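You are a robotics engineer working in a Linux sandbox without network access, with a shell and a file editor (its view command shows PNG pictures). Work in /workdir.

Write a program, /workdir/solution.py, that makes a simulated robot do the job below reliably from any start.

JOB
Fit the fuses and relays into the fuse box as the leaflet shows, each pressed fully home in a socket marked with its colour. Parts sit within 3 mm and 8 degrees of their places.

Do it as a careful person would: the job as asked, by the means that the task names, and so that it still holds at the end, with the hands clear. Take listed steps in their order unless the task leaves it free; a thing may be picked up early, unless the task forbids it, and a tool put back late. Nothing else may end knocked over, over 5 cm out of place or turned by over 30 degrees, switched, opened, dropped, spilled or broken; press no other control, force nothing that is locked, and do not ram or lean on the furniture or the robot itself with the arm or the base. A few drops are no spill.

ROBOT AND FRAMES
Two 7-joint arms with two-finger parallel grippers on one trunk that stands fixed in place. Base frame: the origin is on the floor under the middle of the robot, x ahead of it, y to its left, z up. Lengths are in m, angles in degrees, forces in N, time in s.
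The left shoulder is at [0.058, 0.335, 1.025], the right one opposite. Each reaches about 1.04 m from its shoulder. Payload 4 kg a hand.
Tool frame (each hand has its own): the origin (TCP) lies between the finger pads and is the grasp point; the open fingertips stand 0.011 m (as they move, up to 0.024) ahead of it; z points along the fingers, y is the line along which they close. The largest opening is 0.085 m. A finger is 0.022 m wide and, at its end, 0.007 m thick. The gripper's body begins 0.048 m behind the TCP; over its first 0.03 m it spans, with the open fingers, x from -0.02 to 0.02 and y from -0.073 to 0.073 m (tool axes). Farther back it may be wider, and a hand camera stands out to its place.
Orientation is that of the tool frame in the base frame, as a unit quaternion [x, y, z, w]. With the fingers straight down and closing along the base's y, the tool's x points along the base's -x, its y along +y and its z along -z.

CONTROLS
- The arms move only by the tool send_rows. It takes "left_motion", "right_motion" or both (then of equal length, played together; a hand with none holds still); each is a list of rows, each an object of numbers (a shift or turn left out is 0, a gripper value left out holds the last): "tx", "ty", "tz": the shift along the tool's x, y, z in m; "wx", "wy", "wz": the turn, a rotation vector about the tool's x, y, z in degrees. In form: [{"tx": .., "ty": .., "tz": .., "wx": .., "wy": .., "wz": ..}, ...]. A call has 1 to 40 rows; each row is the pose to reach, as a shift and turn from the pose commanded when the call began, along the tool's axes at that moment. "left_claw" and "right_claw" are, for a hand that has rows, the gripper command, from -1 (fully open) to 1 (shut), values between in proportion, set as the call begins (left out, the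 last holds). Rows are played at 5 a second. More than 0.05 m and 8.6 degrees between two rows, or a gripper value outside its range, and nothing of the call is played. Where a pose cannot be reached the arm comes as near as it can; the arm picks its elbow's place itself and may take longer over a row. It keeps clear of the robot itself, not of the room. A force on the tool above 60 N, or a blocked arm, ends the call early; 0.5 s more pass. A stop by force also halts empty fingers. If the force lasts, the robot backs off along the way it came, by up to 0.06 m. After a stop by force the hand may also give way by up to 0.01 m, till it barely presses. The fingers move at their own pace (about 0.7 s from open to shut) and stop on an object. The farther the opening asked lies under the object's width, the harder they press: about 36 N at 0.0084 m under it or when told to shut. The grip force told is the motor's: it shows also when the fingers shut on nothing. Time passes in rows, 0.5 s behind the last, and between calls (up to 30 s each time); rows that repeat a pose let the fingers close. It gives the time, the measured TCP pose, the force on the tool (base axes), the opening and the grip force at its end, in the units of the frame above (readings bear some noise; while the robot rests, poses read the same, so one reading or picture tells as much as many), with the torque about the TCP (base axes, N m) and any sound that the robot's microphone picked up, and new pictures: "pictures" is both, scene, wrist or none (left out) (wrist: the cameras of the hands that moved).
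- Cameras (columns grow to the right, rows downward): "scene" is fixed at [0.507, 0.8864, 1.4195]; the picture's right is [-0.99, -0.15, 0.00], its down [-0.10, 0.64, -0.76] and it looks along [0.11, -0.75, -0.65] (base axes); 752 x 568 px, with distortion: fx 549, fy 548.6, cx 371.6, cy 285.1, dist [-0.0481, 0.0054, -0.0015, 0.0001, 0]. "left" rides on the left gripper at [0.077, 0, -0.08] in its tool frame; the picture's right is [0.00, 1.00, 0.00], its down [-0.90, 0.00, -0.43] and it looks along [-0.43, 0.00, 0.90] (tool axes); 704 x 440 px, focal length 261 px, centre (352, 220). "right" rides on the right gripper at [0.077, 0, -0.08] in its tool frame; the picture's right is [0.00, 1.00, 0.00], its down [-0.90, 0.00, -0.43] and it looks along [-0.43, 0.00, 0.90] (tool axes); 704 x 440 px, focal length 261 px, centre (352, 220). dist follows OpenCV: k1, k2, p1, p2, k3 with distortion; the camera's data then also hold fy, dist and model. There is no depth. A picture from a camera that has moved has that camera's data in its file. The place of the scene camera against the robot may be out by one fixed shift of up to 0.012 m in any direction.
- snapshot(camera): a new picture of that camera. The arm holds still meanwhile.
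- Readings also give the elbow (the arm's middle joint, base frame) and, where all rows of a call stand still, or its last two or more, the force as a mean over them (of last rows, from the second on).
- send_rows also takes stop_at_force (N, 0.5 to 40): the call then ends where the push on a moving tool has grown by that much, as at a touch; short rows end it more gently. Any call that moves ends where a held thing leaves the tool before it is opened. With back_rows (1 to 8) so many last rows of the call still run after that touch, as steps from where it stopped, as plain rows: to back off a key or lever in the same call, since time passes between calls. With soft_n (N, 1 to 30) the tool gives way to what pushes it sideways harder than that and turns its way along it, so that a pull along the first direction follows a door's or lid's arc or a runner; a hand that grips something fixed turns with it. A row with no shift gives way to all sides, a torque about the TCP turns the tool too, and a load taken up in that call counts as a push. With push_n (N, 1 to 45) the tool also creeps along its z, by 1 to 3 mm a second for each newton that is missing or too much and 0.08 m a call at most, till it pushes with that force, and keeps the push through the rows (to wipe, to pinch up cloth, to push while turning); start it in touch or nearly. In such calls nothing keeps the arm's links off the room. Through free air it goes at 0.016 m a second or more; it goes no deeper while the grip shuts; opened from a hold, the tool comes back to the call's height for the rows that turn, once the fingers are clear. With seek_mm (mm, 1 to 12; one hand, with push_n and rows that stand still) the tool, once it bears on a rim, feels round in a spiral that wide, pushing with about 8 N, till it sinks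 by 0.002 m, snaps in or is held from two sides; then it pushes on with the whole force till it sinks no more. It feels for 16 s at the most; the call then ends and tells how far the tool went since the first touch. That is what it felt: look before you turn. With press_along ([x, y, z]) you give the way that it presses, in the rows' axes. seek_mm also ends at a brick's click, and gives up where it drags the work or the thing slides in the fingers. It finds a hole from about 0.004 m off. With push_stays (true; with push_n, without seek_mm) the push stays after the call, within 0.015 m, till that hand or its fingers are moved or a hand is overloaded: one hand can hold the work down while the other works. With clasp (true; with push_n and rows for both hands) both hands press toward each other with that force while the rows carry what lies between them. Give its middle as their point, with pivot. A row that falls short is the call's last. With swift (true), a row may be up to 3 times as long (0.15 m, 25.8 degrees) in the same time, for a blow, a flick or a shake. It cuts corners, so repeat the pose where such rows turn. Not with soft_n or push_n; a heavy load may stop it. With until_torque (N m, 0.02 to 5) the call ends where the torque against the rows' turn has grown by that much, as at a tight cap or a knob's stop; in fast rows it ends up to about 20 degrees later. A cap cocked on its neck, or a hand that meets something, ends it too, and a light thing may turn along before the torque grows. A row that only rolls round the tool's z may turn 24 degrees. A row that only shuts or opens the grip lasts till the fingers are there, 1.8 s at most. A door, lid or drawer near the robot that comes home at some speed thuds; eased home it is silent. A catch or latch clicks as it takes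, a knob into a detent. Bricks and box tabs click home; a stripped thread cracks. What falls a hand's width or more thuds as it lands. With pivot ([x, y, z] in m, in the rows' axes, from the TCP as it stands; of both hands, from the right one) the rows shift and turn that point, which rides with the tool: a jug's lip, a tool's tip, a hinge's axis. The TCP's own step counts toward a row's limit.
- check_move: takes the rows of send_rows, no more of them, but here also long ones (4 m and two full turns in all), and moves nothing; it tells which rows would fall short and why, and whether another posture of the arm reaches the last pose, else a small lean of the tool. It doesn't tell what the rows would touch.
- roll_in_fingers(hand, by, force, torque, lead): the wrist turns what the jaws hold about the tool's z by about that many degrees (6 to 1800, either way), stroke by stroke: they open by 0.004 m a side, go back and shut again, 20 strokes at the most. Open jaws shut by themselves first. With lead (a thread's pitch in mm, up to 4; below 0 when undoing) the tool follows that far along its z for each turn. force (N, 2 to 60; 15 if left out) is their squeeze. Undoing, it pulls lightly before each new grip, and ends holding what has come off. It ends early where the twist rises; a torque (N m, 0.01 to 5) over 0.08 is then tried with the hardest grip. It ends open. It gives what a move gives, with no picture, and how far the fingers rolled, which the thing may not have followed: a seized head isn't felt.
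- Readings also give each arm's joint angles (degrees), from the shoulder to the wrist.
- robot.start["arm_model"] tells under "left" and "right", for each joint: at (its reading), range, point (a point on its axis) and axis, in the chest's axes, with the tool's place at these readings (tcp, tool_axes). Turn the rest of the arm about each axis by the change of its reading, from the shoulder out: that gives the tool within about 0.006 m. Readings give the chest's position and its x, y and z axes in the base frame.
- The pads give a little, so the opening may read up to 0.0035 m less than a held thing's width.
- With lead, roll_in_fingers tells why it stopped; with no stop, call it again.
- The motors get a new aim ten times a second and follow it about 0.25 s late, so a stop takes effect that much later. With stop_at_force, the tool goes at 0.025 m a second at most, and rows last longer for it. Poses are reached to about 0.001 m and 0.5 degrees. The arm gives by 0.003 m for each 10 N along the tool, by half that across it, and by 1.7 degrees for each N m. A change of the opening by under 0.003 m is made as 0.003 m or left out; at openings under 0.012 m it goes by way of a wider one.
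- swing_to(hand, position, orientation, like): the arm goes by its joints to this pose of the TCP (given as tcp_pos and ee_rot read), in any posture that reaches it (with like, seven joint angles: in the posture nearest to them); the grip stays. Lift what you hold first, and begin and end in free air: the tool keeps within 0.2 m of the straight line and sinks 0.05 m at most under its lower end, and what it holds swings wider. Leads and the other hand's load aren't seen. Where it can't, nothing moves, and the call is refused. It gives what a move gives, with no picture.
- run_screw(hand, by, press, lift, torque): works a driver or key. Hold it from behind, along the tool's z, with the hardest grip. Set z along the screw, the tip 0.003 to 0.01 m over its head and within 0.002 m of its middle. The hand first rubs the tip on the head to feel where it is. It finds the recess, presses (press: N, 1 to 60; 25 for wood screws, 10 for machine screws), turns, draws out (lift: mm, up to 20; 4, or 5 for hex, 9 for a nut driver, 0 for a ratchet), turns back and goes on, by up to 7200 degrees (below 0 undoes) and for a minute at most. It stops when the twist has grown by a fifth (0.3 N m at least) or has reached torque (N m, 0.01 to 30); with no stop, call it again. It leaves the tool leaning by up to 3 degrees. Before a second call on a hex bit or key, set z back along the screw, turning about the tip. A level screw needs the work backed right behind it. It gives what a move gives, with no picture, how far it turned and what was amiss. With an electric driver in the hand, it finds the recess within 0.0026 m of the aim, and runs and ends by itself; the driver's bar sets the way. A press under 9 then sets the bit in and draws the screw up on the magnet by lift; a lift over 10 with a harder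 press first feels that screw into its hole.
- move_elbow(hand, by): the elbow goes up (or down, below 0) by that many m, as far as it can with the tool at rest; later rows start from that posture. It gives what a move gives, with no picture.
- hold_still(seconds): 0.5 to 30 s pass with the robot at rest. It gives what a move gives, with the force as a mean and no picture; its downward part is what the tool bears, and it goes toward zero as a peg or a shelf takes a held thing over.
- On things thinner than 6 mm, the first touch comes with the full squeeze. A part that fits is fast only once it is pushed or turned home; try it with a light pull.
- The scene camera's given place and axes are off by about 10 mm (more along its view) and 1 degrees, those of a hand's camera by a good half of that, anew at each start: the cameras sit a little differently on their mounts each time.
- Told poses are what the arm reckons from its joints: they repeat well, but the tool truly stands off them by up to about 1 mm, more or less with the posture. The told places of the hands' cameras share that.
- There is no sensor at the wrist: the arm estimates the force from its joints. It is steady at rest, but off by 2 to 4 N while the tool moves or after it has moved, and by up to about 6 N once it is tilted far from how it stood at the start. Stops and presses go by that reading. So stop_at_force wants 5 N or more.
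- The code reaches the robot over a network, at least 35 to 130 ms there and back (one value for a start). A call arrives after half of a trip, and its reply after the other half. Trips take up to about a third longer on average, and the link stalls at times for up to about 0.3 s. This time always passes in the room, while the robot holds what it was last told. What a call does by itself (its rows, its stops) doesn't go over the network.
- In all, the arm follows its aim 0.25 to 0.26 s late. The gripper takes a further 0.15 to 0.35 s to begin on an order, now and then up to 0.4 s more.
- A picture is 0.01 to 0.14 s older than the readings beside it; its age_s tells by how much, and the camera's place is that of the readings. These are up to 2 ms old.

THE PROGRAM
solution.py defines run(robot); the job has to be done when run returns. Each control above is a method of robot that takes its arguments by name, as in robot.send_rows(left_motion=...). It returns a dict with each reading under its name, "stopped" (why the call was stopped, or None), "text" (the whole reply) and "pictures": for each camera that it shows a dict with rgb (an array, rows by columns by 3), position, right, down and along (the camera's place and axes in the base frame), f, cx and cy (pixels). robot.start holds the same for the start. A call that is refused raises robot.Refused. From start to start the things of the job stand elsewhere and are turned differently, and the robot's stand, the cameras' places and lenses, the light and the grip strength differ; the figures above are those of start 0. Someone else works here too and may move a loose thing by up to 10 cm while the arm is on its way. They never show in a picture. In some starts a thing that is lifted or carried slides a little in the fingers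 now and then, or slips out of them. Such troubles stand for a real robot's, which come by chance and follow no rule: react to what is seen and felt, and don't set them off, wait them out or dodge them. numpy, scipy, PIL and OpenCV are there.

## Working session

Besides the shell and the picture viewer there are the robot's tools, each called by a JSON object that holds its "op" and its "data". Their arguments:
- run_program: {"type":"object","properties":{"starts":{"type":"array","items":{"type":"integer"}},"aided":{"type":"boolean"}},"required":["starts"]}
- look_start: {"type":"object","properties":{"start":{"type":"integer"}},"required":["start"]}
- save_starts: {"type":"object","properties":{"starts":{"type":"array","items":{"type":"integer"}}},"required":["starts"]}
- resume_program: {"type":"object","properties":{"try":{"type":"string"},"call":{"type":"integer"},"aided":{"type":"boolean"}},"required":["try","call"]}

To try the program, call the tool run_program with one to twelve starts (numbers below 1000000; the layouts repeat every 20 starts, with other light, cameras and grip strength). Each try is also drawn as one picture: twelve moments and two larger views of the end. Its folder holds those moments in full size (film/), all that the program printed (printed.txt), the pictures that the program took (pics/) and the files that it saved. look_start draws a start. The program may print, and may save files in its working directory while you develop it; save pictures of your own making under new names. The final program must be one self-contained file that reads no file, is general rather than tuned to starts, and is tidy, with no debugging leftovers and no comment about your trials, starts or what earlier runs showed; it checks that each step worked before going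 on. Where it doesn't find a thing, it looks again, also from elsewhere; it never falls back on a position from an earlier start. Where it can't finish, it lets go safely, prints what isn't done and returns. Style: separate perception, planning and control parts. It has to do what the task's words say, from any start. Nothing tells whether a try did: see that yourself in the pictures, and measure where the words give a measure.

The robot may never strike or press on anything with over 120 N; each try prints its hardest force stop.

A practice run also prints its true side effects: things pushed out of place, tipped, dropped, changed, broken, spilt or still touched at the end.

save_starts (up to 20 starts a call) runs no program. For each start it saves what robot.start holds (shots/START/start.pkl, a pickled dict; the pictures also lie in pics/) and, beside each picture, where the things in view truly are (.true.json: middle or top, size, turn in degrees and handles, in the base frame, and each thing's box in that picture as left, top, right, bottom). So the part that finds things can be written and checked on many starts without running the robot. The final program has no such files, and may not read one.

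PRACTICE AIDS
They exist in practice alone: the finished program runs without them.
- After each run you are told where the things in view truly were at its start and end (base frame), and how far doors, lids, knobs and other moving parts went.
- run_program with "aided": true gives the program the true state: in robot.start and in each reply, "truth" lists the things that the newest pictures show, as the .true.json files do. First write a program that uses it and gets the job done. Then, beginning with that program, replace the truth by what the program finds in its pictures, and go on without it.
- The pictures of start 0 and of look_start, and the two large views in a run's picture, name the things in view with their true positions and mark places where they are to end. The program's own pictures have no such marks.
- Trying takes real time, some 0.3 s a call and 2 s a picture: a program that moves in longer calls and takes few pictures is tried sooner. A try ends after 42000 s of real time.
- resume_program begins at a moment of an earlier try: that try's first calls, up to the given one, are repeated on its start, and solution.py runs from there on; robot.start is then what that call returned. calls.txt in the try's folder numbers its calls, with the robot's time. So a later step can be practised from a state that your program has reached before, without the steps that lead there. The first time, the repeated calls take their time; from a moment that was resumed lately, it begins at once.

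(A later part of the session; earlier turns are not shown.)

```bash
cd /workdir && cat dev/src/g_job.py
```

```text
# ======================================================================================
# Control: the job
# ======================================================================================

SURVEY_SPOTS = np.array([(0.09, 0.06), (-0.14, 0.04), (-0.14, 0.19), (0.06, 0.22), (0.06, 0.37), (-0.14, 0.35),
                         (-0.14, 0.51), (0.04, 0.51)])
AIM_GAP = 4 * MM
RIM_GAP = 1.5 * MM
AIM_OFFSETS = MM * np.array([(-0.4, 0, 0), (-0.4, 1.2, 0), (-0.4, -1.2, 0), (0.6, 0, 0)])


class Job:
    """Holds what is known of the box and the loose parts, and works through the sockets."""

    def __init__(self, robot):
        first_guess = pose(place=[-0.68, 0.0, -0.78])
        self.arms = [Arm(robot, hand, first_guess) for hand in HANDS]
        self.arms[0].other, self.arms[1].other = self.arms[::-1]
        self.sockets = leaflet_sockets()
        self.parts = []
        self.in_hand = None
        self.failed_picks = []
        self.unsure_of = []
        self.empty_places = []
        self.surveys = 0
        self.searches = 0
        self.box_known = False
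        self.hitched = False

    def terrain(self, without=None):
        terrain = Terrain().with_parts(part for part in self.parts if part is not without)
        terrain.add(self.standing)
        return terrain

    @property
    def standing(self):
        """What stands on the box and may hide its labels."""
        return box_blocks(self.sockets)

    @property
    def open_sockets(self):
        return [socket for socket in self.sockets if not socket.filled]

    # ---- finding things

    def get_bearings(self):
        self.parts, self.unsure_of = [], []
        self.find_box(self.arms[0])
        for arm in self.arms:
            self.calibrate(arm)
        self.survey()
        self.box_known = True

    def find_box(self, arm):
        """Looks along the table until the box is found, and takes its frame for both arms."""
        for y in (0.0, 0.25, -0.25, 0.1, -0.1):
            arm.travel(looking_at(np.array([-0.04, y, 0]), tool_axes(0, 25), 0.3), self.terrain(), FULL_OPENING)
            view = arm.look()
            box, score = search_box(view, np.arange(-0.05, 0.051, 0.0125), np.arange(-30, 31, 3))
            view.camera = inverse(box) @ view.camera
            found = fit_to_labels(view, self.standing, trust=0.01)
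            dbg("find_box", box=box, score=score, found=found is not None)
            if found:
                for each in self.arms:
                    each.move_box(box)
                return
        raise Hitch("the fuse box was not found")

    def calibrate(self, arm):
        """Views the labels from several sides to learn where the arm's camera really sits."""
        sights = []
        for heading, tilt, distance in ((0, 25, 0.19), (20, 25, 0.17), (0, 42, 0.19), (-40, 8, 0.17), (-70, 25, 0.19),
                                        (-70, 52, 0.19)):
            goal = looking_at(np.array([-0.02, 0.0, 0]), tool_axes(heading * arm.side, tilt), distance)
            if not arm.can_reach(goal):
                continue
            arm.travel(goal, self.terrain(), FULL_OPENING)
            view = arm.look()
            box, score = search_box(view, np.arange(-0.03, 0.031, 0.0075), (-2, 0, 2))
            view.camera = inverse(box) @ view.camera
            edges = fit_to_labels(view, self.standing, trust=0.01)
            dbg("calib", box=box, score=score, n_edges=edges and len(edges.points), hand=arm.hand)
            if edges:
                sights.append(arm.sight(edges))
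        if len(sights) < 4:
            raise Hitch("the labels were not seen well enough")
        arm.learn(sights, arm.opening)
        arm.mask_margin = 3

    def survey(self):
        """Looks over the whole work area from above, each time from other places."""
        shift = 0.03 * about(UP, 137.5 * self.surveys)[:2, 0] * (self.surveys > 0)
        stations = [(arm, spot) for arm in self.arms for spot in SURVEY_SPOTS * [1, arm.side] + shift]
        self.renew_parts(WORK_AREA, stations, 0.235, 45)

    def survey_near(self, place, reach=0.125, count=5):
        """Looks closely at the surroundings of a place, each time from other sides."""
        spots = place[:2] + 0.07 * about(UP, 137.5 * self.surveys + np.arange(count) * 360 / count)[:, :2, 0]
        arm = min(self.arms, key=lambda each: np.linalg.norm(each.rest[:3, 3] - place))
        area = Block(tuple(np.maximum(place - [reach, reach, 1], WORK_AREA.low)),
                     tuple(np.minimum(place + [reach, reach, 1], WORK_AREA.high)))
        self.renew_parts(area, [(arm, np.minimum(spot, [0.09, 1])) for spot in spots], 0.18, 20)

    def search(self):
        """Looks for missing parts, by turns on the box and everywhere."""
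        self.searches += 1
        if self.searches % 2:
            self.survey_near(np.zeros(3), 0.2, 8)
        else:
            self.survey()

    def renew_parts(self, area, stations, height, tries):
        """Takes a view from above at each station (an arm and a spot) and renews the parts known in the area."""
        views, terrain = [], self.terrain()
        self.surveys += 1
        for arm, spot in stations:
            goal = clear_of(terrain, looking_at(np.array([*spot, FLOOR_Z]), tool_axes(0, 25), height))
            if arm.can_reach(goal):
                arm.travel(goal, terrain, 0.004)
                views.append(self.view_of_parts(arm))
                dbg("survey", hand=arm.hand, camera=views[-1].camera)
        finds = find_around_box(views, area, tries) + find_on_box(views, self.sockets) if views else []
        finds = [find for find in finds if area.holds(find.place, 0.02)]
        for find in finds:
            find.quality -= 0.08 * sum(np.linalg.norm(find.place - place) < 0.015 for place in self.empty_places)
        kept = [part for part in self.parts if not area.holds(part.place, -0.01) or len(nearest_views(part.place, views)) < 2]
        self.parts = name_parts(kept + [find for find in finds if not any(map(find.overlaps, kept))], self.sockets)
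        dbg("parts", parts=[(p.kind.name, p.frame, p.quality, p.paint, p.colour) for p in self.parts], area=(area.low, area.high), filled=[s.filled for s in self.sockets])

    def view_of_parts(self, arm):
        view = arm.look()
        view.block([HOUSING, *self.standing])
        return view

    # ---- taking, laying down and drawing out

    def approach(self, plan):
        """Looks at the part closely from two places and hovers over it. Tells whether the plan still holds for it."""
        arm, part, terrain = plan.arm, plan.part, self.terrain()
        hover, opening, views = withdrawn(plan.pick, HOVER), plan.opening if plan.width else 0.04, []
        for goals in ([side_step(arm, hover, terrain), hover, plan.pick], [hover, plan.pick]):
            arm.travel(goals[0], terrain, opening, goals[1:])
            views.append(self.view_of_parts(arm))
        frame = relocate(part, views)
        if frame is None:
            self.unsure_of.append(part.place)
            self.empty_places.append(part.place)
            raise Hitch(f"the {part} is not where it was seen")
        distance, angle = gap_between(frame, part.frame)
        plan.pick, part.frame = frame @ inverse(part.frame) @ plan.pick, frame
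        return distance < 3 * MM and angle < 6

    def lower(self, plan):
        """Brings the fingers down round the part."""
        arm, goal = plan.arm, off_ground(plan.pick, plan.width)
        arm.glide(withdrawn(goal, HOVER / 2 + plan.part.kind.half[2]), opening=plan.opening)
        if abs(arm.opening - plan.opening) > 1.5 * MM:
            arm.set_fingers(plan.opening)
        arm.glide(goal, 5 * MM, stop_at_force=10)
        dbg("lowered", off=(arm.pose - goal)[:3, 3] * 1e3, force=arm.force)
        if gap_between(arm.pose, goal)[0] > 2.5 * MM:
            raise Hitch(f"the fingers met something beside the {plan.part}")

    def take(self, plan):
        arm, part = plan.arm, plan.part
        self.unsure_of.append(part.place)
        self.lower(plan)
        arm.set_fingers(0.0)
        dbg("shut", opening=arm.opening, width=plan.width)
        miss = pose(place=(inverse(plan.pick) @ arm.pose)[:3, 3] * [1, 0, 1])
        plan.pick, plan.put, plan.grip = plan.pick @ miss, plan.put @ miss, plan.grip @ miss
        if not plan.least_width < arm.opening < plan.width + 2 * MM or not arm.tug():
            arm.set_fingers(plan.opening)
            raise Hitch(f"the {part} could not be taken as planned")
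        arm.load = apply(inverse(plan.grip), skin([part.kind.body, part.kind.plug], 8 * MM))
        self.in_hand = plan
        self.parts.remove(part)
        arm.glide(raised(arm.pose, HOVER))
        self.check_hold()
        self.unsure_of.pop()

    def check_hold(self):
        if self.in_hand.arm.opening < self.in_hand.least_width:
            raise Hitch(f"the {self.in_hand.part} slipped out of the fingers")

    def let_go(self, spread):
        arm = self.in_hand.arm
        arm.set_fingers(arm.opening + spread)
        arm.load, self.in_hand = NO_POINTS, None
        arm.glide(raised(arm.pose, HOVER))

    def lay(self, put):
        """Sets the held part down with the tool at that pose."""
        plan = self.in_hand
        arm, part, put = plan.arm, plan.part, off_ground(put, plan.width)
        arm.travel(raised(put, HOVER), self.terrain(), then=[put])
        self.check_hold()
        arm.glide(raised(put, 0.02))
        arm.glide(put, 4 * MM, stop_at_force=6)
        dbg("laid", off=(arm.pose - put)[:3, 3] * 1e3, force=arm.force, opening=arm.opening)
        part.frame = levelled(part.kind, (arm.pose @ inverse(plan.grip))[None])[0]
        self.parts.append(part)
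        self.let_go(plan.opening - plan.width)

    def drag(self, plan):
        arm, stroke = plan.arm, STROKE * unit((plan.put[:3, 2]) * [1, 1, 0])
        self.unsure_of.append(plan.part.place)
        self.lower(plan)
        pressed = raised(plan.pick, -2 * MM)
        arm.send([pressed, *straight_path(pressed, shifted(pressed, stroke), 3 * MM)], stop_at_force=20)
        dbg("dragged", off=(arm.pose - plan.pick)[:3, 3] * 1e3, force=arm.force)
        arm.glide(raised(arm.pose, HOVER))
        self.survey_near(self.unsure_of.pop(), 0.06)

    # ---- fitting

    def post_watcher(self, holder, kind, frame):
        """Brings the other hand's camera to where it sees the held part, if there is such a place."""
        watcher, terrain = holder.other, self.terrain()
        watcher.raise_elbow(beyond=50)
        goals = watch_poses(watcher, holder, kind, frame, self.standing, terrain)[:8]
        if not any(watcher.try_routes(goal[None], terrain.widened(BERTH), FULL_OPENING) for goal in goals):
            dbg("note", text="NOWATCH")

    def box_views(self, *arms):
        """Each arm's view, placed by the box's labels where it shows them. This also keeps the calibration up to date."""
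        views, placed = [arm.look() for arm in arms], False
        for arm, view in zip(arms, views):
            guess = view.camera
            edges = fit_to_labels(view, self.standing, (5, 3, 2, 1.5))
            dbg("box_view", hand=arm.hand, guess=guess, camera=view.camera, edges=edges and len(edges.points), back=int(arm is arms[0]))
            if edges:
                arm.calibration.allow_for_creep(0.3 * MM)
                arm.learn([arm.sight(edges)])
                placed = True
        if not placed:
            self.box_known = False
            raise Hitch("the box's labels were not seen")
        return views

    def see_held(self, socket):
        """The held part's pose as the cameras see it now, relative to its seat in the socket."""
        plan = self.in_hand
        arm = plan.arm
        self.check_hold()
        views = self.box_views(arm, arm.other)
        tool = views[0].camera @ inverse(arm.mount)
        frame, share = locate_held(socket.kind, tool @ inverse(plan.grip), tool, arm.opening, views)
        dbg("aim", kind=socket.kind.name, guess=tool @ inverse(plan.grip), frame=frame, share=share, tool=tool, told=arm.pose, hand=arm.hand, opening=arm.opening)
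        if share < 0.3:
            raise Hitch(f"the {plan.part} is not seen between the fingers")
        plan.grip = inverse(frame) @ tool
        return socket.kind.twin_near(socket.seat, frame), frame

    def insert(self, arm, put, blades):
        """Feels the blades into the slot and pushes. Tells whether the part snapped home."""
        for _ in range(2):
            arm.glide(raised(put, blades + RIM_GAP))
        with Push(arm) as push:
            push.deeper(RIM_GAP + 5.5 * MM)
            if push.aim is not None and push.sunk < RIM_GAP + 2.2 * MM:
                push.deeper(1.5 * MM, sway=3 * MM)
            if push.sunk > RIM_GAP + 0.6 * MM:
                push.home(RIM_GAP + blades + 3 * MM, lead_in=RIM_GAP + 1.7 * MM)
        return push.snapped

    def plug_in(self, socket):
        """Aims and pushes until the held part snaps home (True) or at least sticks in the socket (False)."""
        plan = self.in_hand
        arm, blades = plan.arm, socket.kind.blade_length
        for offset in AIM_OFFSETS:
            seat, frame = self.see_held(socket)
            put = shifted(seat @ inverse(frame) @ arm.pose, offset)
            distance, angle = gap_between(put, plan.put)
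            if angle > 16 or (distance > 3 * MM or angle > 4) and not has_room(put, socket.kind, self.terrain()):
                raise Hitch(f"the {plan.part} has moved too far in the fingers")
            snapped = self.insert(arm, put, blades)
            dbg("inserted", socket=str(socket), entered=snapped, snapped=snapped, miss=(arm.pose - put)[:3, 3] * 1e3, lean=lean(put), opening=arm.opening)
            if snapped or not arm.tug():
                return snapped
            if arm.glide(raised(put, blades + 2 * AIM_GAP), 4 * MM, stop_at_force=7):
                return False
        raise Hitch(f"the {plan.part} did not go into its socket")

    def fit(self, socket):
        """Brings the held part to its socket, plugs it in, and looks whether it is home."""
        plan = self.in_hand
        arm, blades = plan.arm, socket.kind.blade_length
        arm.travel(raised(plan.put, blades + HOVER), self.terrain(), then=[plan.put])
        self.check_hold()
        arm.glide(raised(plan.put, blades + 2 * AIM_GAP))
        self.post_watcher(arm, socket.kind, arm.pose @ inverse(plan.grip))
        snapped = self.plug_in(socket)
        socket.filled = True
        self.let_go(RELEASE)
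        height, share = locate_seated(socket, self.box_views(arm, arm.other))
        dbg("seated", result=(height, share))
        socket.done = snapped and (height < 3 * MM or share < 0.45)

    def press(self, socket):
        """Presses the part that stands in the socket home with the shut fingers."""
        (arm, tool), blades = plan_press(socket, self.arms), socket.kind.blade_length
        arm.travel(raised(tool, blades + 0.02), self.terrain(), 0.0, [tool])
        arm.glide(raised(tool, blades))
        with Push(arm) as push:
            push.home(blades + 3 * MM)
        snapped, height = push.snapped or arm.heard_snap, arm.pose[2, 3] - tool[2, 3]
        dbg("pressed", socket=str(socket), snapped=snapped, miss=(arm.pose - tool)[:3, 3] * 1e3)
        if not snapped and -2 * MM < height < blades - 2 * MM:
            arm.lean_on(45)
            snapped, height = arm.heard_snap, arm.pose[2, 3] - tool[2, 3]
            dbg("pressed", socket=str(socket), snapped=snapped, miss=(arm.pose - tool)[:3, 3] * 1e3)
        arm.glide(raised(arm.pose, 2 * HOVER))
        socket.filled = socket.done = snapped or abs(height) < 2 * MM
        if not socket.done:
            self.unsure_of.append(socket.seat[:3, 3])
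            raise Hitch(f"the {socket} is not home")

    # ---- choosing and recovering

    def best(self, plans):
        """The best of the plans that can be approached from above and does not repeat a pick that has failed."""
        def is_sound(plan):
            gaps = (gap_between(plan.pick, failed) for failed in self.failed_picks)
            return (all(distance > 5 * MM or angle > 10 for distance, angle in gaps)
                    and plan.arm.can_reach(raised(np.array([plan.pick, plan.put]), HEADROOM)))
        return next(filter(is_sound, ranked(plans)), None)

    def parts_for(self, socket):
        return [part for part in self.parts if part.kind is socket.kind and part.colour == socket.colour]

    def socket_for(self, part):
        return next(socket for socket in self.open_sockets if part in self.parts_for(socket))

    def carry_out(self, plan, socket=None):
        """Fits the part into the socket, or else moves it. The pick counts as failed unless all goes well."""
        dbg("plan", what="fit" if socket else "move" if plan.width else "drag", part=str(plan.part), hand=plan.arm.hand, pick=plan.pick, put=plan.put, merit=plan.merit)
        self.failed_picks.append(plan.pick)
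        if not self.approach(plan):
            self.failed_picks.pop()
        elif socket:
            self.take(plan)
            self.fit(socket)
            self.failed_picks.clear()
        elif plan.width:
            self.take(plan)
            self.lay(plan.put)
        else:
            self.drag(plan)

    def rearrange(self, parts):
        """Lays one of the parts down on a better spot, or draws it into the open. Tells whether there was a way."""
        plan = self.best(plan for part in parts for plan in
                         plan_moves(part, self.socket_for(part), self.terrain(part), self.arms, self.failed_picks))
        plan = plan or self.best(plan for part in parts for plan in plan_drags(part, self.terrain(part), self.arms))
        if plan:
            self.carry_out(plan)
        return plan is not None

    def advance(self, socket):
        """Fits the socket's part, or does one thing toward that. What has fallen on the box comes first."""
        parts, fallen = self.parts_for(socket), [part for part in self.parts if part.is_on_box]
        parts = [part for part in parts if part in fallen] or parts
        if not socket.filled and parts and parts[0].stands_in(socket):
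            self.parts.remove(parts[0])
            socket.filled = True
        if socket.filled:
            self.press(socket)
        elif not parts:
            self.search()
        elif not self.rearrange([part for part in fallen if part not in parts]):
            self.fetch(parts, socket)

    def fetch(self, parts, socket):
        """Fits one of the parts into the socket, or else moves it or what is in its way."""
        self.searches = 0
        plan = self.best(plan for part in parts for plan in plan_fits(part, socket, self.terrain(part), self.arms))
        if plan:
            self.carry_out(plan, socket)
        elif not self.rearrange(parts):
            near = [other for other in self.parts
                    if any(0 < np.linalg.norm(other.place - part.place) < 0.07 for part in parts)]
            if not self.rearrange(near):
                self.failed_picks.clear()
                self.unsure_of.append(parts[0].place)
                raise Hitch(f"there is no way to take the {parts[0]}")

    def free_hands(self):
        """Lifts the hands clear, lays down what is held and notes where a part may have fallen."""
        plan = self.in_hand
        for arm in self.arms:
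            if arm.pose[2, 3] < 0.08:
                arm.glide(withdrawn(arm.pose, HOVER))
        if plan and plan.arm.opening < plan.least_width:
            self.unsure_of.append(plan.arm.pose[:3, 3])
            plan.arm.load, self.in_hand = NO_POINTS, None
        elif plan:
            self.lay(raised(plan.pick, 1.5 * MM))
            self.unsure_of.append(plan.part.place)

    def recover(self):
        """Puts hands and knowledge in order again after a hitch."""
        self.free_hands()
        if not self.box_known:
            self.get_bearings()
        if self.unsure_of:
            while self.unsure_of:
                self.survey_near(self.unsure_of.pop())
            for _ in range(2):
                if len(self.parts) < len(self.open_sockets):
                    self.search()
        self.hitched = False

    def persist(self, step, is_done, attempts):
        """Repeats a step until it is done, recovering from each hitch."""
        for _ in range(attempts):
            if is_done():
                break
            try:
                if self.hitched:
                    self.recover()
                if not is_done():
                    step()
            except Hitch as hitch:
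                print(f"trying again: {hitch}")
                dbg("hitch", why=str(hitch))
                self.hitched = True

    def do(self):
        def behind():
            return [part for part in self.parts if BEHIND_BOX.holds(part.place)]

        self.persist(self.get_bearings, lambda: self.box_known, 3)
        if self.box_known:
            self.persist(lambda: self.rearrange(behind()), lambda: not behind(), 4 * len(behind()))
            for socket in 2 * self.sockets:
                self.searches = 0
                self.persist(lambda: self.advance(socket), lambda: socket.done or self.searches > 3, 20)
        self.persist(self.free_hands, lambda: not self.in_hand, 3)
        for arm in self.arms:
            self.persist(lambda: arm.travel(arm.rest, self.terrain()), lambda: arm.is_at_rest, 2)
        for socket in self.sockets:
            if not socket.done:
                print(f"not done: {socket}")


def run(robot):
    Job(robot).do()
```

```bash
cd /workdir && cat dev/src/e_plan.py
```

```text
@lru_cache(maxsize=16)
def grip_clouds(width, opening):
    """Points on the pads' corners, the pads, the links and the hand's body, as it shuts from opening to width."""
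    (shut, links), (spread, wide_links) = finger_solids(width), finger_solids(opening)
    return (np.vstack([block.corners for block in shut + spread]), skin(shut[::2] + spread, 3 * MM),
            skin(links + wide_links, 4 * MM), skin(HAND_BODY, 8 * MM))


class Room:
    """The space that the terrain leaves for a hand that opens by spread and may sink a little into the ground."""

    def __init__(self, terrain, margin, spread, sink):
        self.near, self.wide = terrain.widened(margin), terrain.widened(margin + 5 * MM)
        self.spread, self.sink = spread, sink

    def takes_pads(self, tools, width):
        fits = np.ones(len(tools), bool)
        for cloud in grip_clouds(width, width + self.spread)[:2]:
            fits[fits] = self.near.clearance(tools[fits], cloud) > -self.sink
        return fits

    def takes_hand(self, tools, width):
        links, body = grip_clouds(width, width + self.spread)[2:]
        return (self.near.clearance(tools, links) > 2 * MM) & (self.wide.clearance(tools, body) > 4 * MM)


class Grips:
    """The sound ways to hold a kind of part, as tool poses in the part's frame.

    With skew 0 the pads lie on the part's sides, as they must to push it home. With another skew
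    they close at that angle and pinch whatever sticks out farthest. The merit grows with the share
    that they cover. For each grip, laid is the tool's pose when the part is let go over a spot, and
    drop is how far the part then has to settle. Grips of one group come from the same direction.
    """

    def __init__(self, kind, skew):
        self.kind, self.skew, thickness = kind, skew, kind.half[2]
        first, closing, _ = about(UP, skew).T
        surface = skin([kind.body, *kind.blades], thickness / 3.5)
        along = surface @ closing
        faces = surface[along > along.max() - 0.5 * MM], surface[along < along.min() + 0.5 * MM]
        self.width, middle = np.ptp(along), closing * (along.max() + along.min()) / 2
        enough = 0.75 if skew else 0.25 if kind is SMALL else 0.4
        steps = np.arange(-24 * MM, 24 * MM, max(0.9 * MM, thickness / 5))
        asides, depths = (grid.ravel() for grid in np.meshgrid(steps, steps))
        rows = []
        for angle, side in itertools.product(range(0, 181, 10 if skew else 6), (1, -1)):
            ahead = about(-closing, angle) @ first
            across = np.cross(side * closing, ahead)
            covers = [np.clip(np.minimum(11 * MM - np.abs(face @ across - asides[:, None]),
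                                         depths[:, None] - face @ ahead) / (1.5 * MM), 0, 1) for face in faces]
            share = np.minimum(covers[0].mean(1), covers[1].mean(1)) / enough
            lopsided = np.abs(covers[0] @ faces[0][:, 2]) / (covers[0].sum(1) + 1e-9) / thickness
            off_centre = np.abs(asides - np.mean([face.mean(0) for face in faces], 0) @ across) * bool(skew)
            keep = (share > 0.55) & (depths < (surface @ ahead).max() + 4 * MM)
            tips = middle + asides[keep, None] * across + depths[keep, None] * ahead
            tools = pose(np.column_stack([across, side * closing, ahead]), tips - fingertip_z(self.width) * ahead)
            merits = np.minimum(share, 0.8 + 0.2 * share) - 0.5 * lopsided - 30 * off_centre
            tipping = about(-closing, 0 if 29 < angle < 151 else np.clip(angle, 36, 144) - angle)
            lowest = np.maximum(tips @ tipping[2] + 11 * MM * abs(across @ tipping[2]), (surface @ tipping[2]).max())
            laid = shifted(pose(tipping) @ tools, np.outer(thickness - lowest, UP))
            rows.append((tools, merits[keep], laid, lowest - thickness, [len(rows)] * len(tips)))
        self.tools, self.merits, self.laid, self.drops, self.groups = (np.concatenate(each) for each in zip(*rows))
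        self.for_pushing = (self.tools[:, 0, 2] > np.cos(np.radians(50))) & (self.tools[:, 0, 0] > 0)

    def at(self, frames, room, among):
        """Of the grips among, those whose pads have room on a part at one of the frames, with that frame and the tool pose."""
        among = np.flatnonzero(among)
        frame, grip = np.nonzero(frames[:, 2, :3] @ self.tools[among, :3, 2].T < -np.sin(np.radians(26)))
        tools = frames[frame] @ self.tools[among[grip]]
        fits = np.flatnonzero(np.abs(tools[:, 2, 1]) < 0.6)
        fits = fits[room.takes_pads(tools[fits], self.width)]
        return among[grip[fits]], frame[fits], tools[fits]

    def best_at(self, frames, room, among):
        """For each frame and direction the best grip for which the whole hand has room, and its tool pose."""
        grip, frame, tools = self.at(frames, room, among)
        order = np.argsort(-self.merits[grip])
        best = order[np.unique(self.groups[grip][order] * len(frames) + frame[order], return_index=True)[1]]
        best = best[room.takes_hand(tools[best], self.width)]
        return grip[best], tools[best]


@lru_cache(maxsize=None)
def grips_of(kind, skew=0):
    return Grips(kind, skew)


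@dataclass
class Plan:
    """Where the tool takes hold of a part and where it lets go. The fingers come with the given opening."""
    arm: "Arm"
    part: Part
    pick: np.ndarray
    put: np.ndarray
    grip: np.ndarray
    width: float
    opening: float
    merit: float

    @property
    def least_width(self):
        """Below this opening the fingers do not hold the part as planned; pinched askew, it may turn square."""
        return (self.width if abs(self.grip[1, 1]) > 0.99 else 2 * self.part.kind.half[:2].min()) - 3.5 * MM


RELEASE = 5 * MM
PAD_GAP = 1.4 * MM
STROKE = 25 * MM
HEADROOM = 60 * MM


def lean(tools):
    """How far tools point away from straight down, in degrees."""
    return np.degrees(np.arccos(np.clip(-tools[..., 2, 2], -1, 1)))


def ranked(plans):
    return sorted((plan for plan in plans if np.isfinite(plan.merit)), key=lambda plan: -plan.merit)


def seatings(socket, terrain, among):
    """The best of the grips among with which a part can be pushed home in the socket, and their tool poses."""
    grips = grips_of(socket.kind)
    room = Room(terrain, 2 * MM, RELEASE, -0.4 * MM)
    return grips.best_at(socket.seat @ socket.kind.symmetries, room, among & grips.for_pushing)


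def has_room(put, kind, terrain):
    """Whether a hand that has pushed a part home at that pose is clear of its surroundings."""
    room, width = Room(terrain, MM, RELEASE, 0.0), 2 * kind.half[1]
    return room.takes_pads(put[None], width)[0] and room.takes_hand(put[None], width)[0]


def plan_fits(part, socket, terrain, arms):
    """The ways to take the part from where it lies straight into the socket, the best first."""
    grips, room, plans = grips_of(part.kind), Room(terrain, 2 * MM, 8 * MM, 0.6 * MM), []
    for frame in part.frame @ part.kind.symmetries:
        free = grips.at(frame[None], room, grips.for_pushing)[0]
        grip, puts = seatings(socket, terrain, np.isin(np.arange(len(grips.tools)), free))
        fits = room.takes_hand(frame @ grips.tools[grip], grips.width)
        grip, picks, puts = grip[fits], frame @ grips.tools[grip[fits]], puts[fits]
        for arm in arms:
            strain = arm.chain.strains(picks) + arm.chain.strains(puts)
            merits = grips.merits[grip] - 0.3 * strain - 0.008 * np.abs(lean(puts) - 30)
            plans += [Plan(arm, part, *poses, grips.width, grips.width + room.spread, merit)
                      for *poses, merit in zip(picks, puts, grips.tools[grip], merits)]
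    return ranked(plans)


def free_spots(kind, terrain):
    """Poses of a part lying flat on open, level ground."""
    places = np.array(list(itertools.product(np.arange(-0.125, 0.15, 0.015), np.arange(-0.5, 0.501, 0.02), [0.0])))
    places[:, 2] = ground_z(places)
    around = terrain.widened(kind.half[1] + 0.018).under(places)
    places = places[(around < places[:, 2] + MM) & (places[:, 2] < 0)] + kind.half[2] * UP
    return pose(about(UP, np.arange(0, 360, 30.0)) @ about([1, 0, 0], 180), places[:, None]).reshape(-1, 4, 4)


def handy_spots(part, socket, terrain, arms, avoid):
    """Free spots with their merits: high where an arm could take the part on to its socket."""
    grips, spots = grips_of(part.kind), free_spots(part.kind, terrain)
    merits = -2 - 3 * np.linalg.norm(spots[:, :2, 3] - [-0.05, 0.2 * np.sign(socket.place[1] + 0.02)], axis=1)
    grip, puts = seatings(socket, terrain, grips.drops < 0.5 * MM)
    coarse, cloud = terrain.widened(0.014), hand_cloud(round(grips.width / MM) + 8)
    for arm in arms:
        strain = np.maximum(arm.chain.strains(puts), arm.chain.strains(raised(puts, HEADROOM))) + 0.02 * np.abs(lean(puts) - 32)
        if np.isfinite(strain).any():
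            picks = spots @ grips.tools[grip[strain.argmin()]]
            some = np.flatnonzero(arm.chain.within_reach(picks))
            some = some[coarse.clearance(picks[some], cloud[cloud[:, 2] < -0.01]) > 6 * MM]
            some = some[::len(some) // 250 + 1]
            merits[some] = np.maximum(merits[some], -0.5 * (strain.min() + arm.chain.strains(picks[some])))
    off_tray, behind_box = spots[:, 2, 3] - part.kind.half[2] < FLOOR_Z - MM, BEHIND_BOX.holds(spots[:, :3, 3])
    for tool in avoid:
        merits -= np.linalg.norm(spots[:, :3, 3] - tool[:3, 3], axis=1) < 0.04
    return spots, merits - 0.5 * off_tray - 9 * behind_box - 1.5 * np.linalg.norm(spots[:, :3, 3] - part.place, axis=1)


def best_laying(arm, tools, merits, width, room):
    """Of the tool poses at the spots, the best for which there is room and reach, with its merit."""
    some = np.flatnonzero(arm.chain.within_reach(tools))
    some = some[np.argsort(-merits[some])[:40]]
    some = some[room.takes_pads(tools[some], width)]
    some = some[room.takes_hand(tools[some], width)][:12]
    worth = merits[some] - 0.3 * arm.chain.strains(tools[some])
    return (tools[some[worth.argmax()]], worth.max()) if len(some) else (None, -np.inf)


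def plan_moves(part, socket, terrain, arms, avoid):
    """The ways to lay the part down where it is easier to take, away from the tool poses to avoid, the best first."""
    spots, spot_merits = handy_spots(part, socket, terrain, arms, avoid)
    spot_room = Room(terrain, 4 * MM, 8 * MM, 0.0)
    roomy, tight = Room(terrain, 2 * MM, 8 * MM, 0.6 * MM), Room(terrain, 1 * MM, 4 * MM, 0.6 * MM)
    for room, skews in itertools.product((roomy, tight), ([0], range(15, 180, 15))):
        takes = []
        for grips in (grips_of(part.kind, skew) for skew in skews):
            grip, picks = grips.best_at(part.frame @ part.kind.symmetries, room, grips.drops < 1)
            for arm in arms:
                merits = grips.merits[grip] - 40 * grips.drops[grip] - 0.3 * arm.chain.strains(picks) - 0.003 * lean(picks)
                takes += [(merit, arm, grips, i, pick) for merit, i, pick in zip(merits, grip, picks) if np.isfinite(merit)]
        takes, plans = sorted(takes, key=lambda take: -take[0]), []
        for merit, arm, grips, i, pick in takes[::len(takes) // 20 + 1]:
            put, worth = best_laying(arm, raised(spots @ grips.laid[i], 0.4 * MM), spot_merits, grips.width, spot_room)
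            plans.append(Plan(arm, part, pick, put, grips.tools[i], grips.width, grips.width + room.spread, merit + worth))
        if ranked(plans):
            return ranked(plans)
    return []


def fingertip_at(places, axes):
    """Poses of a leaning tool whose shut fingers have their lowest edge at the places."""
    return pose(axes, places - axes @ [-11 * MM, 0, fingertip_z(0)])


def plan_drags(part, terrain, arms):
    """The ways to draw a part into the open with the slanted end of the shut fingers laid over its far edge."""
    body = apply(part.frame, skin([part.kind.body], MM))
    top, foot = body[body[:, 2] > body[:, 2].max() - MM], part.place + 0.8 * (body - part.place)
    slant, overlap, shares = 25.0, 2 * MM, np.linspace(0, 1, 6)
    rings = (about(UP, np.arange(0, 360, 15.0))[:, :, 0] * np.linspace(1.3, 2.5, 4)[:, None, None]).reshape(-1, 3)
    rooms, plans = [Room(terrain, margin, 0.0, 0.0) for margin in (0.0, MM, 2 * MM)], []
    for heading, offset in itertools.product(range(0, 360, 15), np.linspace(-0.8, 0.8, 7) * part.kind.half[1]):
        way, aside, _ = about(UP, heading).T
        under = top[np.abs((top - part.place) @ aside - offset) < 6 * MM] - part.place
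        path = shares[:, None] * STROKE * way
        if not len(under) or terrain.clearance(pose(place=path[1:]), foot).min() < -MM:
            continue
        edge = part.place + ((under @ way).min() - overlap) * way + offset * aside
        edge[2] = top[:, 2].max() - overlap * np.tan(np.radians(slant))
        tools = fingertip_at(edge + path, tool_axes(heading, slant))
        leeway = sum(room.takes_pads(tools[:3], 0.0).all() for room in rooms)
        if leeway and rooms[0].takes_hand(tools, 0.0).all():
            around = part.place + path[-1] + rings * part.kind.half[1]
            merit = 3 * np.mean(terrain.under(around) < body[:, 2].min() + MM) + 0.3 * leeway - 30 * abs(offset)
            plans.append((merit, tools[0], tools[-1]))
    plans = sorted(plans, key=lambda plan: -plan[0])[:30]
    return ranked(Plan(arm, part, pick, put, inverse(part.frame) @ pick, 0.0, 0.0, merit - 0.3 * strain)
                  for arm in arms
                  for (merit, pick, put), strain in zip(plans, arm.chain.strains(np.array([plan[1] for plan in plans]))))


def plan_press(socket, arms):
    """The arm and tool pose that put the shut fingers' edge on the top of a part that is home."""
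    top = np.array([*socket.place, socket.part_block.high[2]])
    tools = fingertip_at(top, np.array([tool_axes(heading, tilt) for heading in (0, 20, -20) for tilt in (10, 18, 26)]))
    costs = np.array([arm.chain.strains(tools) + 0.02 * lean(tools) for arm in arms])
    arm, tool = np.unravel_index(costs.argmin(), costs.shape)
    return arms[arm], tools[tool]


def clear_of(terrain, tool):
    """The tool pose, raised if need be so that the shut fingers stay well over everything."""
    return raised(tool, max(0.035 - terrain.widened(0.03).clearance(tool[None], hand_cloud(4))[0], 0))


def off_ground(tool, width):
    """The tool pose, raised if need be so that the pads do not scrape on the ground as they shut to that width."""
    corners = apply(tool, grip_clouds(width, width)[0])
    return raised(tool, max(PAD_GAP - np.min(corners[:, 2] - ground_z(corners)), 0))


def withdrawn(tool, distance):
    """The tool pose drawn back upward in the plane of its pads."""
    return shifted(tool, distance * unit(UP - tool[2, 1] * tool[:3, 1]))


def side_step(arm, tool, terrain):
    """A pose beside the tool's that gives its camera a second, different sight of what lies under it."""
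    tools = shifted(tool, 0.055 * np.outer([1, -1], unit(tool[:3, 1] * [1, 1, 0])))
    lifts = np.maximum(0.02 - terrain.widened(0.015).clearance(tools, hand_cloud(40)), 0)
    tools = shifted(tools, lifts[:, None] * UP)
    return tools[np.argmin(arm.chain.strains(tools) + 20 * lifts)]


def watch_poses(watcher, holder, kind, frame, blocks, terrain):
    """Poses from which the watcher's camera sees the held part well and from another side than the holder's."""
    tool, points = holder.pose, apply(frame, skin([kind.body, kind.plug], kind.half[2]))
    target = apply(frame, np.array([[kind.half[0], 0, 0]]))[0]
    axes = np.array([tool_axes(heading, tilt) for heading in range(-120, 121, 15) for tilt in (45, 60, 75)])
    tools = np.concatenate([looking_at(target, axes, distance) for distance in (0.18, 0.21, 0.25, 0.3)])
    tools = tools[terrain.widened(0.02).clearance(tools, hand_cloud(round(FULL_OPENING / MM))) > 0.015]
    eyes = (tools @ CAMERA_IN_TOOL)[:, :3, 3]
    hand = finger_solids(holder.opening + MM)[0] + HAND_BODY + [Block.mm((-20, 20), (-60, 60), (-90, -18))]
    shown = np.array([np.mean(in_line_of_sight(eye, points, blocks)
                              & in_line_of_sight(local, apply(inverse(tool), points), hand))
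                      for eye, local in zip(eyes, apply(inverse(tool), eyes))])
    sights, own = unit(target - eyes), unit(target - (tool @ CAMERA_IN_TOOL)[:3, 3])
    joints, strains = watcher.chain.postures(tools)
    merits = (2 * shown + np.linalg.norm(np.cross(sights, own), axis=1) + np.hypot(*sights[:, :2].T)
              - 0.3 * strains - 5 * np.linalg.norm(target - eyes, axis=1))
    for posture in holder.chain.follow([np.array([raised(tool, -0.02), raised(tool, 0.04)])], holder.joints)[0][0]:
        merits[arms_apart(watcher.chain, joints, holder.chain, posture) < 0.018] = -np.inf
    return [tools[i] for i in np.argsort(-merits) if np.isfinite(merits[i])]
```

```bash
cd /workdir && cat dev/src/f_arm.py
```

```text
# ======================================================================================
# Control: one arm
# ======================================================================================

STIFFNESS = 1500.0
HOVER = 0.04
BERTH = 0.028


class Hitch(Exception):
    """A step did not go as planned; the job recovers and tries again."""


class Arm:
    """One arm with its hand and camera. Poses and forces are in the box frame; load is what it holds (tool frame)."""

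    def __init__(self, robot, hand, base):
        self.robot, self.hand, self.side = robot, hand, HANDS[hand]
        self.chain = Chain(robot.start, hand, base)
        self.calibration, self.mask_margin = Calibration(base), 20
        self.other = None
        self.reading = robot.start
        self.load = NO_POINTS

    def read(self, name):
        return np.array(self.reading[f"{self.hand}_{name}"])

    @property
    def told(self):
        """The tool's pose in the robot's base frame."""
        return pose(Rotation.from_quat(self.read("ee_rot")).as_matrix(), self.read("tcp_pos"))

    @property
    def pose(self):
        return self.calibration.tool(self.told, self.chain.leverage(self.joints))

    @property
    def mount(self):
        return self.calibration.frames()[0]

    @property
    def joints(self):
        return np.radians(self.read("joint angles"))

    @property
    def opening(self):
        return float(self.read("opening"))

    @property
    def force(self):
        return self.chain.base[:3, :3] @ self.read("wrist_force")

    @property
    def heard_snap(self):
        return any(sound in str(self.reading.get("heard")) for sound in ("snap", "click"))

    @property
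    def rest(self):
        return self.chain.base @ pose(tool_axes(-25 * self.side, 20), [0.42, 0.5 * self.side, 0.98])

    @property
    def is_at_rest(self):
        return gap_between(self.pose, self.rest)[0] < 0.02

    def rows(self, path, origin=None):
        """Rows toward the poses. Taken from the measured pose, they also make up for the arm's last miss."""
        steps = inverse(self.pose if origin is None else origin) @ np.array(path)
        values = np.hstack([steps[:, :3, 3], np.degrees(unwound(turn_of(steps[:, :3, :3])))])
        return {f"{self.hand}_motion": [dict(zip(("tx", "ty", "tz", "wx", "wy", "wz"), row)) for row in values.tolist()]}

    def call(self, control, **arguments):
        try:
            return getattr(self.robot, control)(**arguments)
        except self.robot.Refused as refusal:
            raise Hitch(f"the {self.hand} arm refused: {refusal}") from refusal

    def send(self, path, opening=None, origin=None, **options):
        """One call along the path; an opening of 0 grips. Tells why it was stopped, if it was."""
        if opening is not None:
            options[f"{self.hand}_claw"] = float(np.clip(1 - 2 * opening / FULL_OPENING, -1, 1))
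        self.reading = self.call("send_rows", **self.rows(path, origin), **options)
        return self.reading["stopped"]

    def glide(self, goal, step=0.015, **options):
        return self.send(straight_path(self.pose, goal, step), **options)

    def set_fingers(self, opening):
        """Opens or shuts the fingers and waits until they stand."""
        for _ in range(4):
            before = self.opening
            self.send([self.pose] * 3, opening)
            if abs(self.opening - (opening or before)) < MM or not opening and self.read("grasp_force") > 15:
                return

    def tug(self):
        """Pulls lightly upward. Tells whether the hand came free; if not, it lets up again."""
        start = self.pose
        self.send([raised(start, height * MM) for height in (2.5, 5, 5)])
        dbg("note", text="tug%.1f" % ((self.pose[2, 3] - start[2, 3]) * 1e3))
        if self.pose[2, 3] - start[2, 3] > 1.8 * MM:
            return True
        self.send([self.pose] * 2, origin=raised(start, 5 * MM))
        return False

    def play(self, path, opening=None):
        """Follows a path through free air, in as many calls as it takes."""
        while len(path):
            turned = np.array([gap_between(self.pose, p)[1] for p in path[:40]])
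            count = int(np.argmax(np.r_[turned, 180] > 165))
            stopped = self.send(path[:count], opening)
            if stopped or gap_between(self.pose, path[count - 1])[0] > 0.012:
                raise Hitch(f"the {self.hand} arm did not get where it was sent ({stopped or 'out of reach'})")
            path = path[count:]

    def lean_on(self, force):
        """Has the robot itself press down with that force, which may be more than a Push can give, yielding sideways."""
        self.send([self.pose] * 18, push_n=force, soft_n=1, press_along=(-UP @ self.pose[:3, :3]).tolist())

    def reaches(self, path):
        """Asks the robot whether the arm can follow the path."""
        some = np.array(path)[::-1][::len(path) // 40 + 1][::-1]
        try:
            return "fall short" not in self.call("check_move", **self.rows(some))["text"]
        except Hitch:
            return False

    def travel(self, goal, terrain, opening=None, then=()):
        """Goes to the goal over everything in the way, in a posture that also reaches the poses in then."""
        wide, goals = terrain.widened(BERTH), np.array([goal, *then])
        if not self.can_reach(goals):
            raise Hitch(f"the {self.hand} arm does not reach there")
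        self.raise_elbow(beyond=50)
        if self.try_routes(goals, wide, opening, make_room=True):
            return
        if self.raise_elbow(beyond=10) and self.try_routes(goals, wide, opening, make_room=True):
            return
        self.change_posture(goal, wide)
        if not self.try_routes(goals, wide, opening, make_room=True):
            raise Hitch(f"there is no way for the {self.hand} arm")

    def try_routes(self, goals, wide, opening=None, make_room=False):
        """Goes to the first of the goals if there is a way; with make_room the other arm may be sent out of it."""
        widths = {round(width / MM) for width in (self.opening, opening) if width is not None}
        cloud = np.vstack([self.load] + [hand_cloud(width) for width in widths])
        for path, trail in itertools.islice(routes(self.chain, self.joints, self.pose, goals, wide, cloud), 5):
            if make_room and not self.passes(trail):
                make_room = False
                self.other.retire(wide)
            if self.passes(trail) and self.reaches([*path, *goals[1:]]):
                self.play(path, opening)
                return True
        return False

    def passes(self, trail):
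        return arms_apart(self.chain, trail, self.other.chain, self.other.joints).min() > 0.012

    def retire(self, wide):
        """Goes to its own side of the table, if there is a way."""
        if not self.is_at_rest and not self.try_routes(self.rest[None], wide):
            self.raise_elbow(beyond=10)
            self.try_routes(self.rest[None], wide)

    def raise_elbow(self, beyond):
        """Brings the elbow back up if it has swung down by more than that many degrees. Tells whether it had."""
        if self.chain.swivel(self.joints) < beyond:
            return False
        dbg("note", text=f"ELBOW{self.hand[0]}{self.chain.swivel(self.joints):.0f}")
        self.reading = self.call("move_elbow", hand=self.hand, by=0.3)
        return True

    def change_posture(self, goal, wide):
        """Swings, high over the tray, into the posture that suits the goal."""
        self.other.retire(wide)
        near, high = (pose(end[:3, :3], [min(end[0, 3], -0.06), end[1, 3], 0.18]) for end in (self.pose, goal))
        if not self.try_routes(near[None], wide):
            self.glide(raised(self.pose, max(0.18 - self.pose[2, 3], 0)), 0.04)
        like = self.chain.follow([straight_path(goal, high)], self.chain.postures(goal[None])[0])[0][0][-1]
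        told = inverse(self.chain.base) @ self.chain.forward(like[None])[0][0]
        dbg("swing", hand=self.hand, goal=goal)
        self.reading = self.call("swing_to", hand=self.hand, position=told[:3, 3].tolist(),
                                 orientation=Rotation.from_matrix(told[:3, :3]).as_quat().tolist(),
                                 like=np.degrees(like).tolist())

    def sight(self, edges):
        return Sight(self.told, self.chain.leverage(self.joints), edges)

    def learn(self, sights, opening=None):
        self.calibration.learn(sights, opening)
        self.chain.base = self.calibration.frames()[1]
        dbg("learn", hand=self.hand, state=self.calibration.state, guessed=self.calibration.guessed_base)

    def move_box(self, box):
        """Takes the box's newly found pose as the box frame."""
        self.calibration.guessed_base = inverse(box) @ self.calibration.guessed_base
        self.calibration.allow_for_creep(3 * MM)
        self.chain.base = self.calibration.frames()[1]
        dbg("learn", hand=self.hand, state=self.calibration.state, guessed=self.calibration.guessed_base)

    def can_reach(self, goal):
        return bool(np.isfinite(self.chain.strains(goal)).all())

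    def look(self):
        """A view from the hand's camera, with both hands and the other arm masked out."""
        view = View(self.call("snapshot", camera=self.hand)["pictures"][self.hand], self.pose @ self.mount)
        pads, links = finger_solids(self.opening)
        view.hide(pads, self.pose, self.mask_margin)
        view.hide(links + HAND_BODY[:1], self.pose, self.mask_margin + 4)
        view.hide(sum(finger_solids(self.other.opening), HAND_BODY), self.other.pose, self.mask_margin + 3)
        middles, radii = self.other.chain.spheres(self.other.joints[None])
        limbs = np.linalg.norm(middles[0] - self.other.pose[:3, 3], axis=1) > 0.2
        view.hide_spheres(middles[0, limbs], radii[limbs])
        return view


class Push:
    """Presses an arm's tool straight down against the arm's own springiness, and lets up again at the end.

    It keeps the tool's orientation and gives way sideways, so that the tray is not shoved.
    """

    def __init__(self, arm):
        self.arm, self.start, self.aim, self.idle = arm, arm.pose, arm.pose, arm.force
        self.snapped = False

    def __enter__(self):
        return self

    def __exit__(self, *_):
        if self.aim is not None:
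            self.arm.send(straight_path(self.aim, self.arm.pose, 0.015), origin=self.aim)

    @property
    def force(self):
        return self.arm.force - self.idle

    @property
    def sunk(self):
        return self.start[2, 3] - self.arm.pose[2, 3]

    def deeper(self, by, sway=0.0):
        """Aims lower; with sway, it then rubs to and fro along the box's x so that the blades find their slot."""
        aside = 0.8 * self.force * [1, 1, 0] / STIFFNESS * (self.force[2] > 5)
        rot = self.start[:3, :3] @ self.arm.pose[:3, :3].T @ self.aim[:3, :3]
        origin, self.aim = self.aim, pose(rot, self.aim[:3, 3] + aside - by * UP)
        rubs = [shifted(self.aim, [share * sway, 0, 0]) for share in (-0.5, -1, -1, -0.3, 0.4, 1, 1, 0.4, 0) if sway]
        stopped = self.arm.send([*straight_path(origin, self.aim, 3 * MM), *rubs], origin=origin)
        self.snapped |= self.arm.heard_snap
        dbg("push", sunk=self.sunk, force=self.force, off=(self.arm.pose - self.start)[:3, 3] * 1e3,
            turn=gap_between(self.arm.pose, self.start)[1], snapped=self.snapped, sway=sway)
        if stopped:
            self.aim = None

    def home(self, depth, lead_in=-np.inf):
        """Pushes ever harder until the part snaps in, it is stopped or at its limit, or the tool has sunk by depth.

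        The limit is low as long as the tool has not sunk by lead_in.
        """
        for _ in range(16):
            limit = 47 if self.sunk > lead_in else 18
            if self.snapped or self.aim is None or self.force[2] > limit or self.sunk > depth:
                break
            self.deeper(4 * MM)
```

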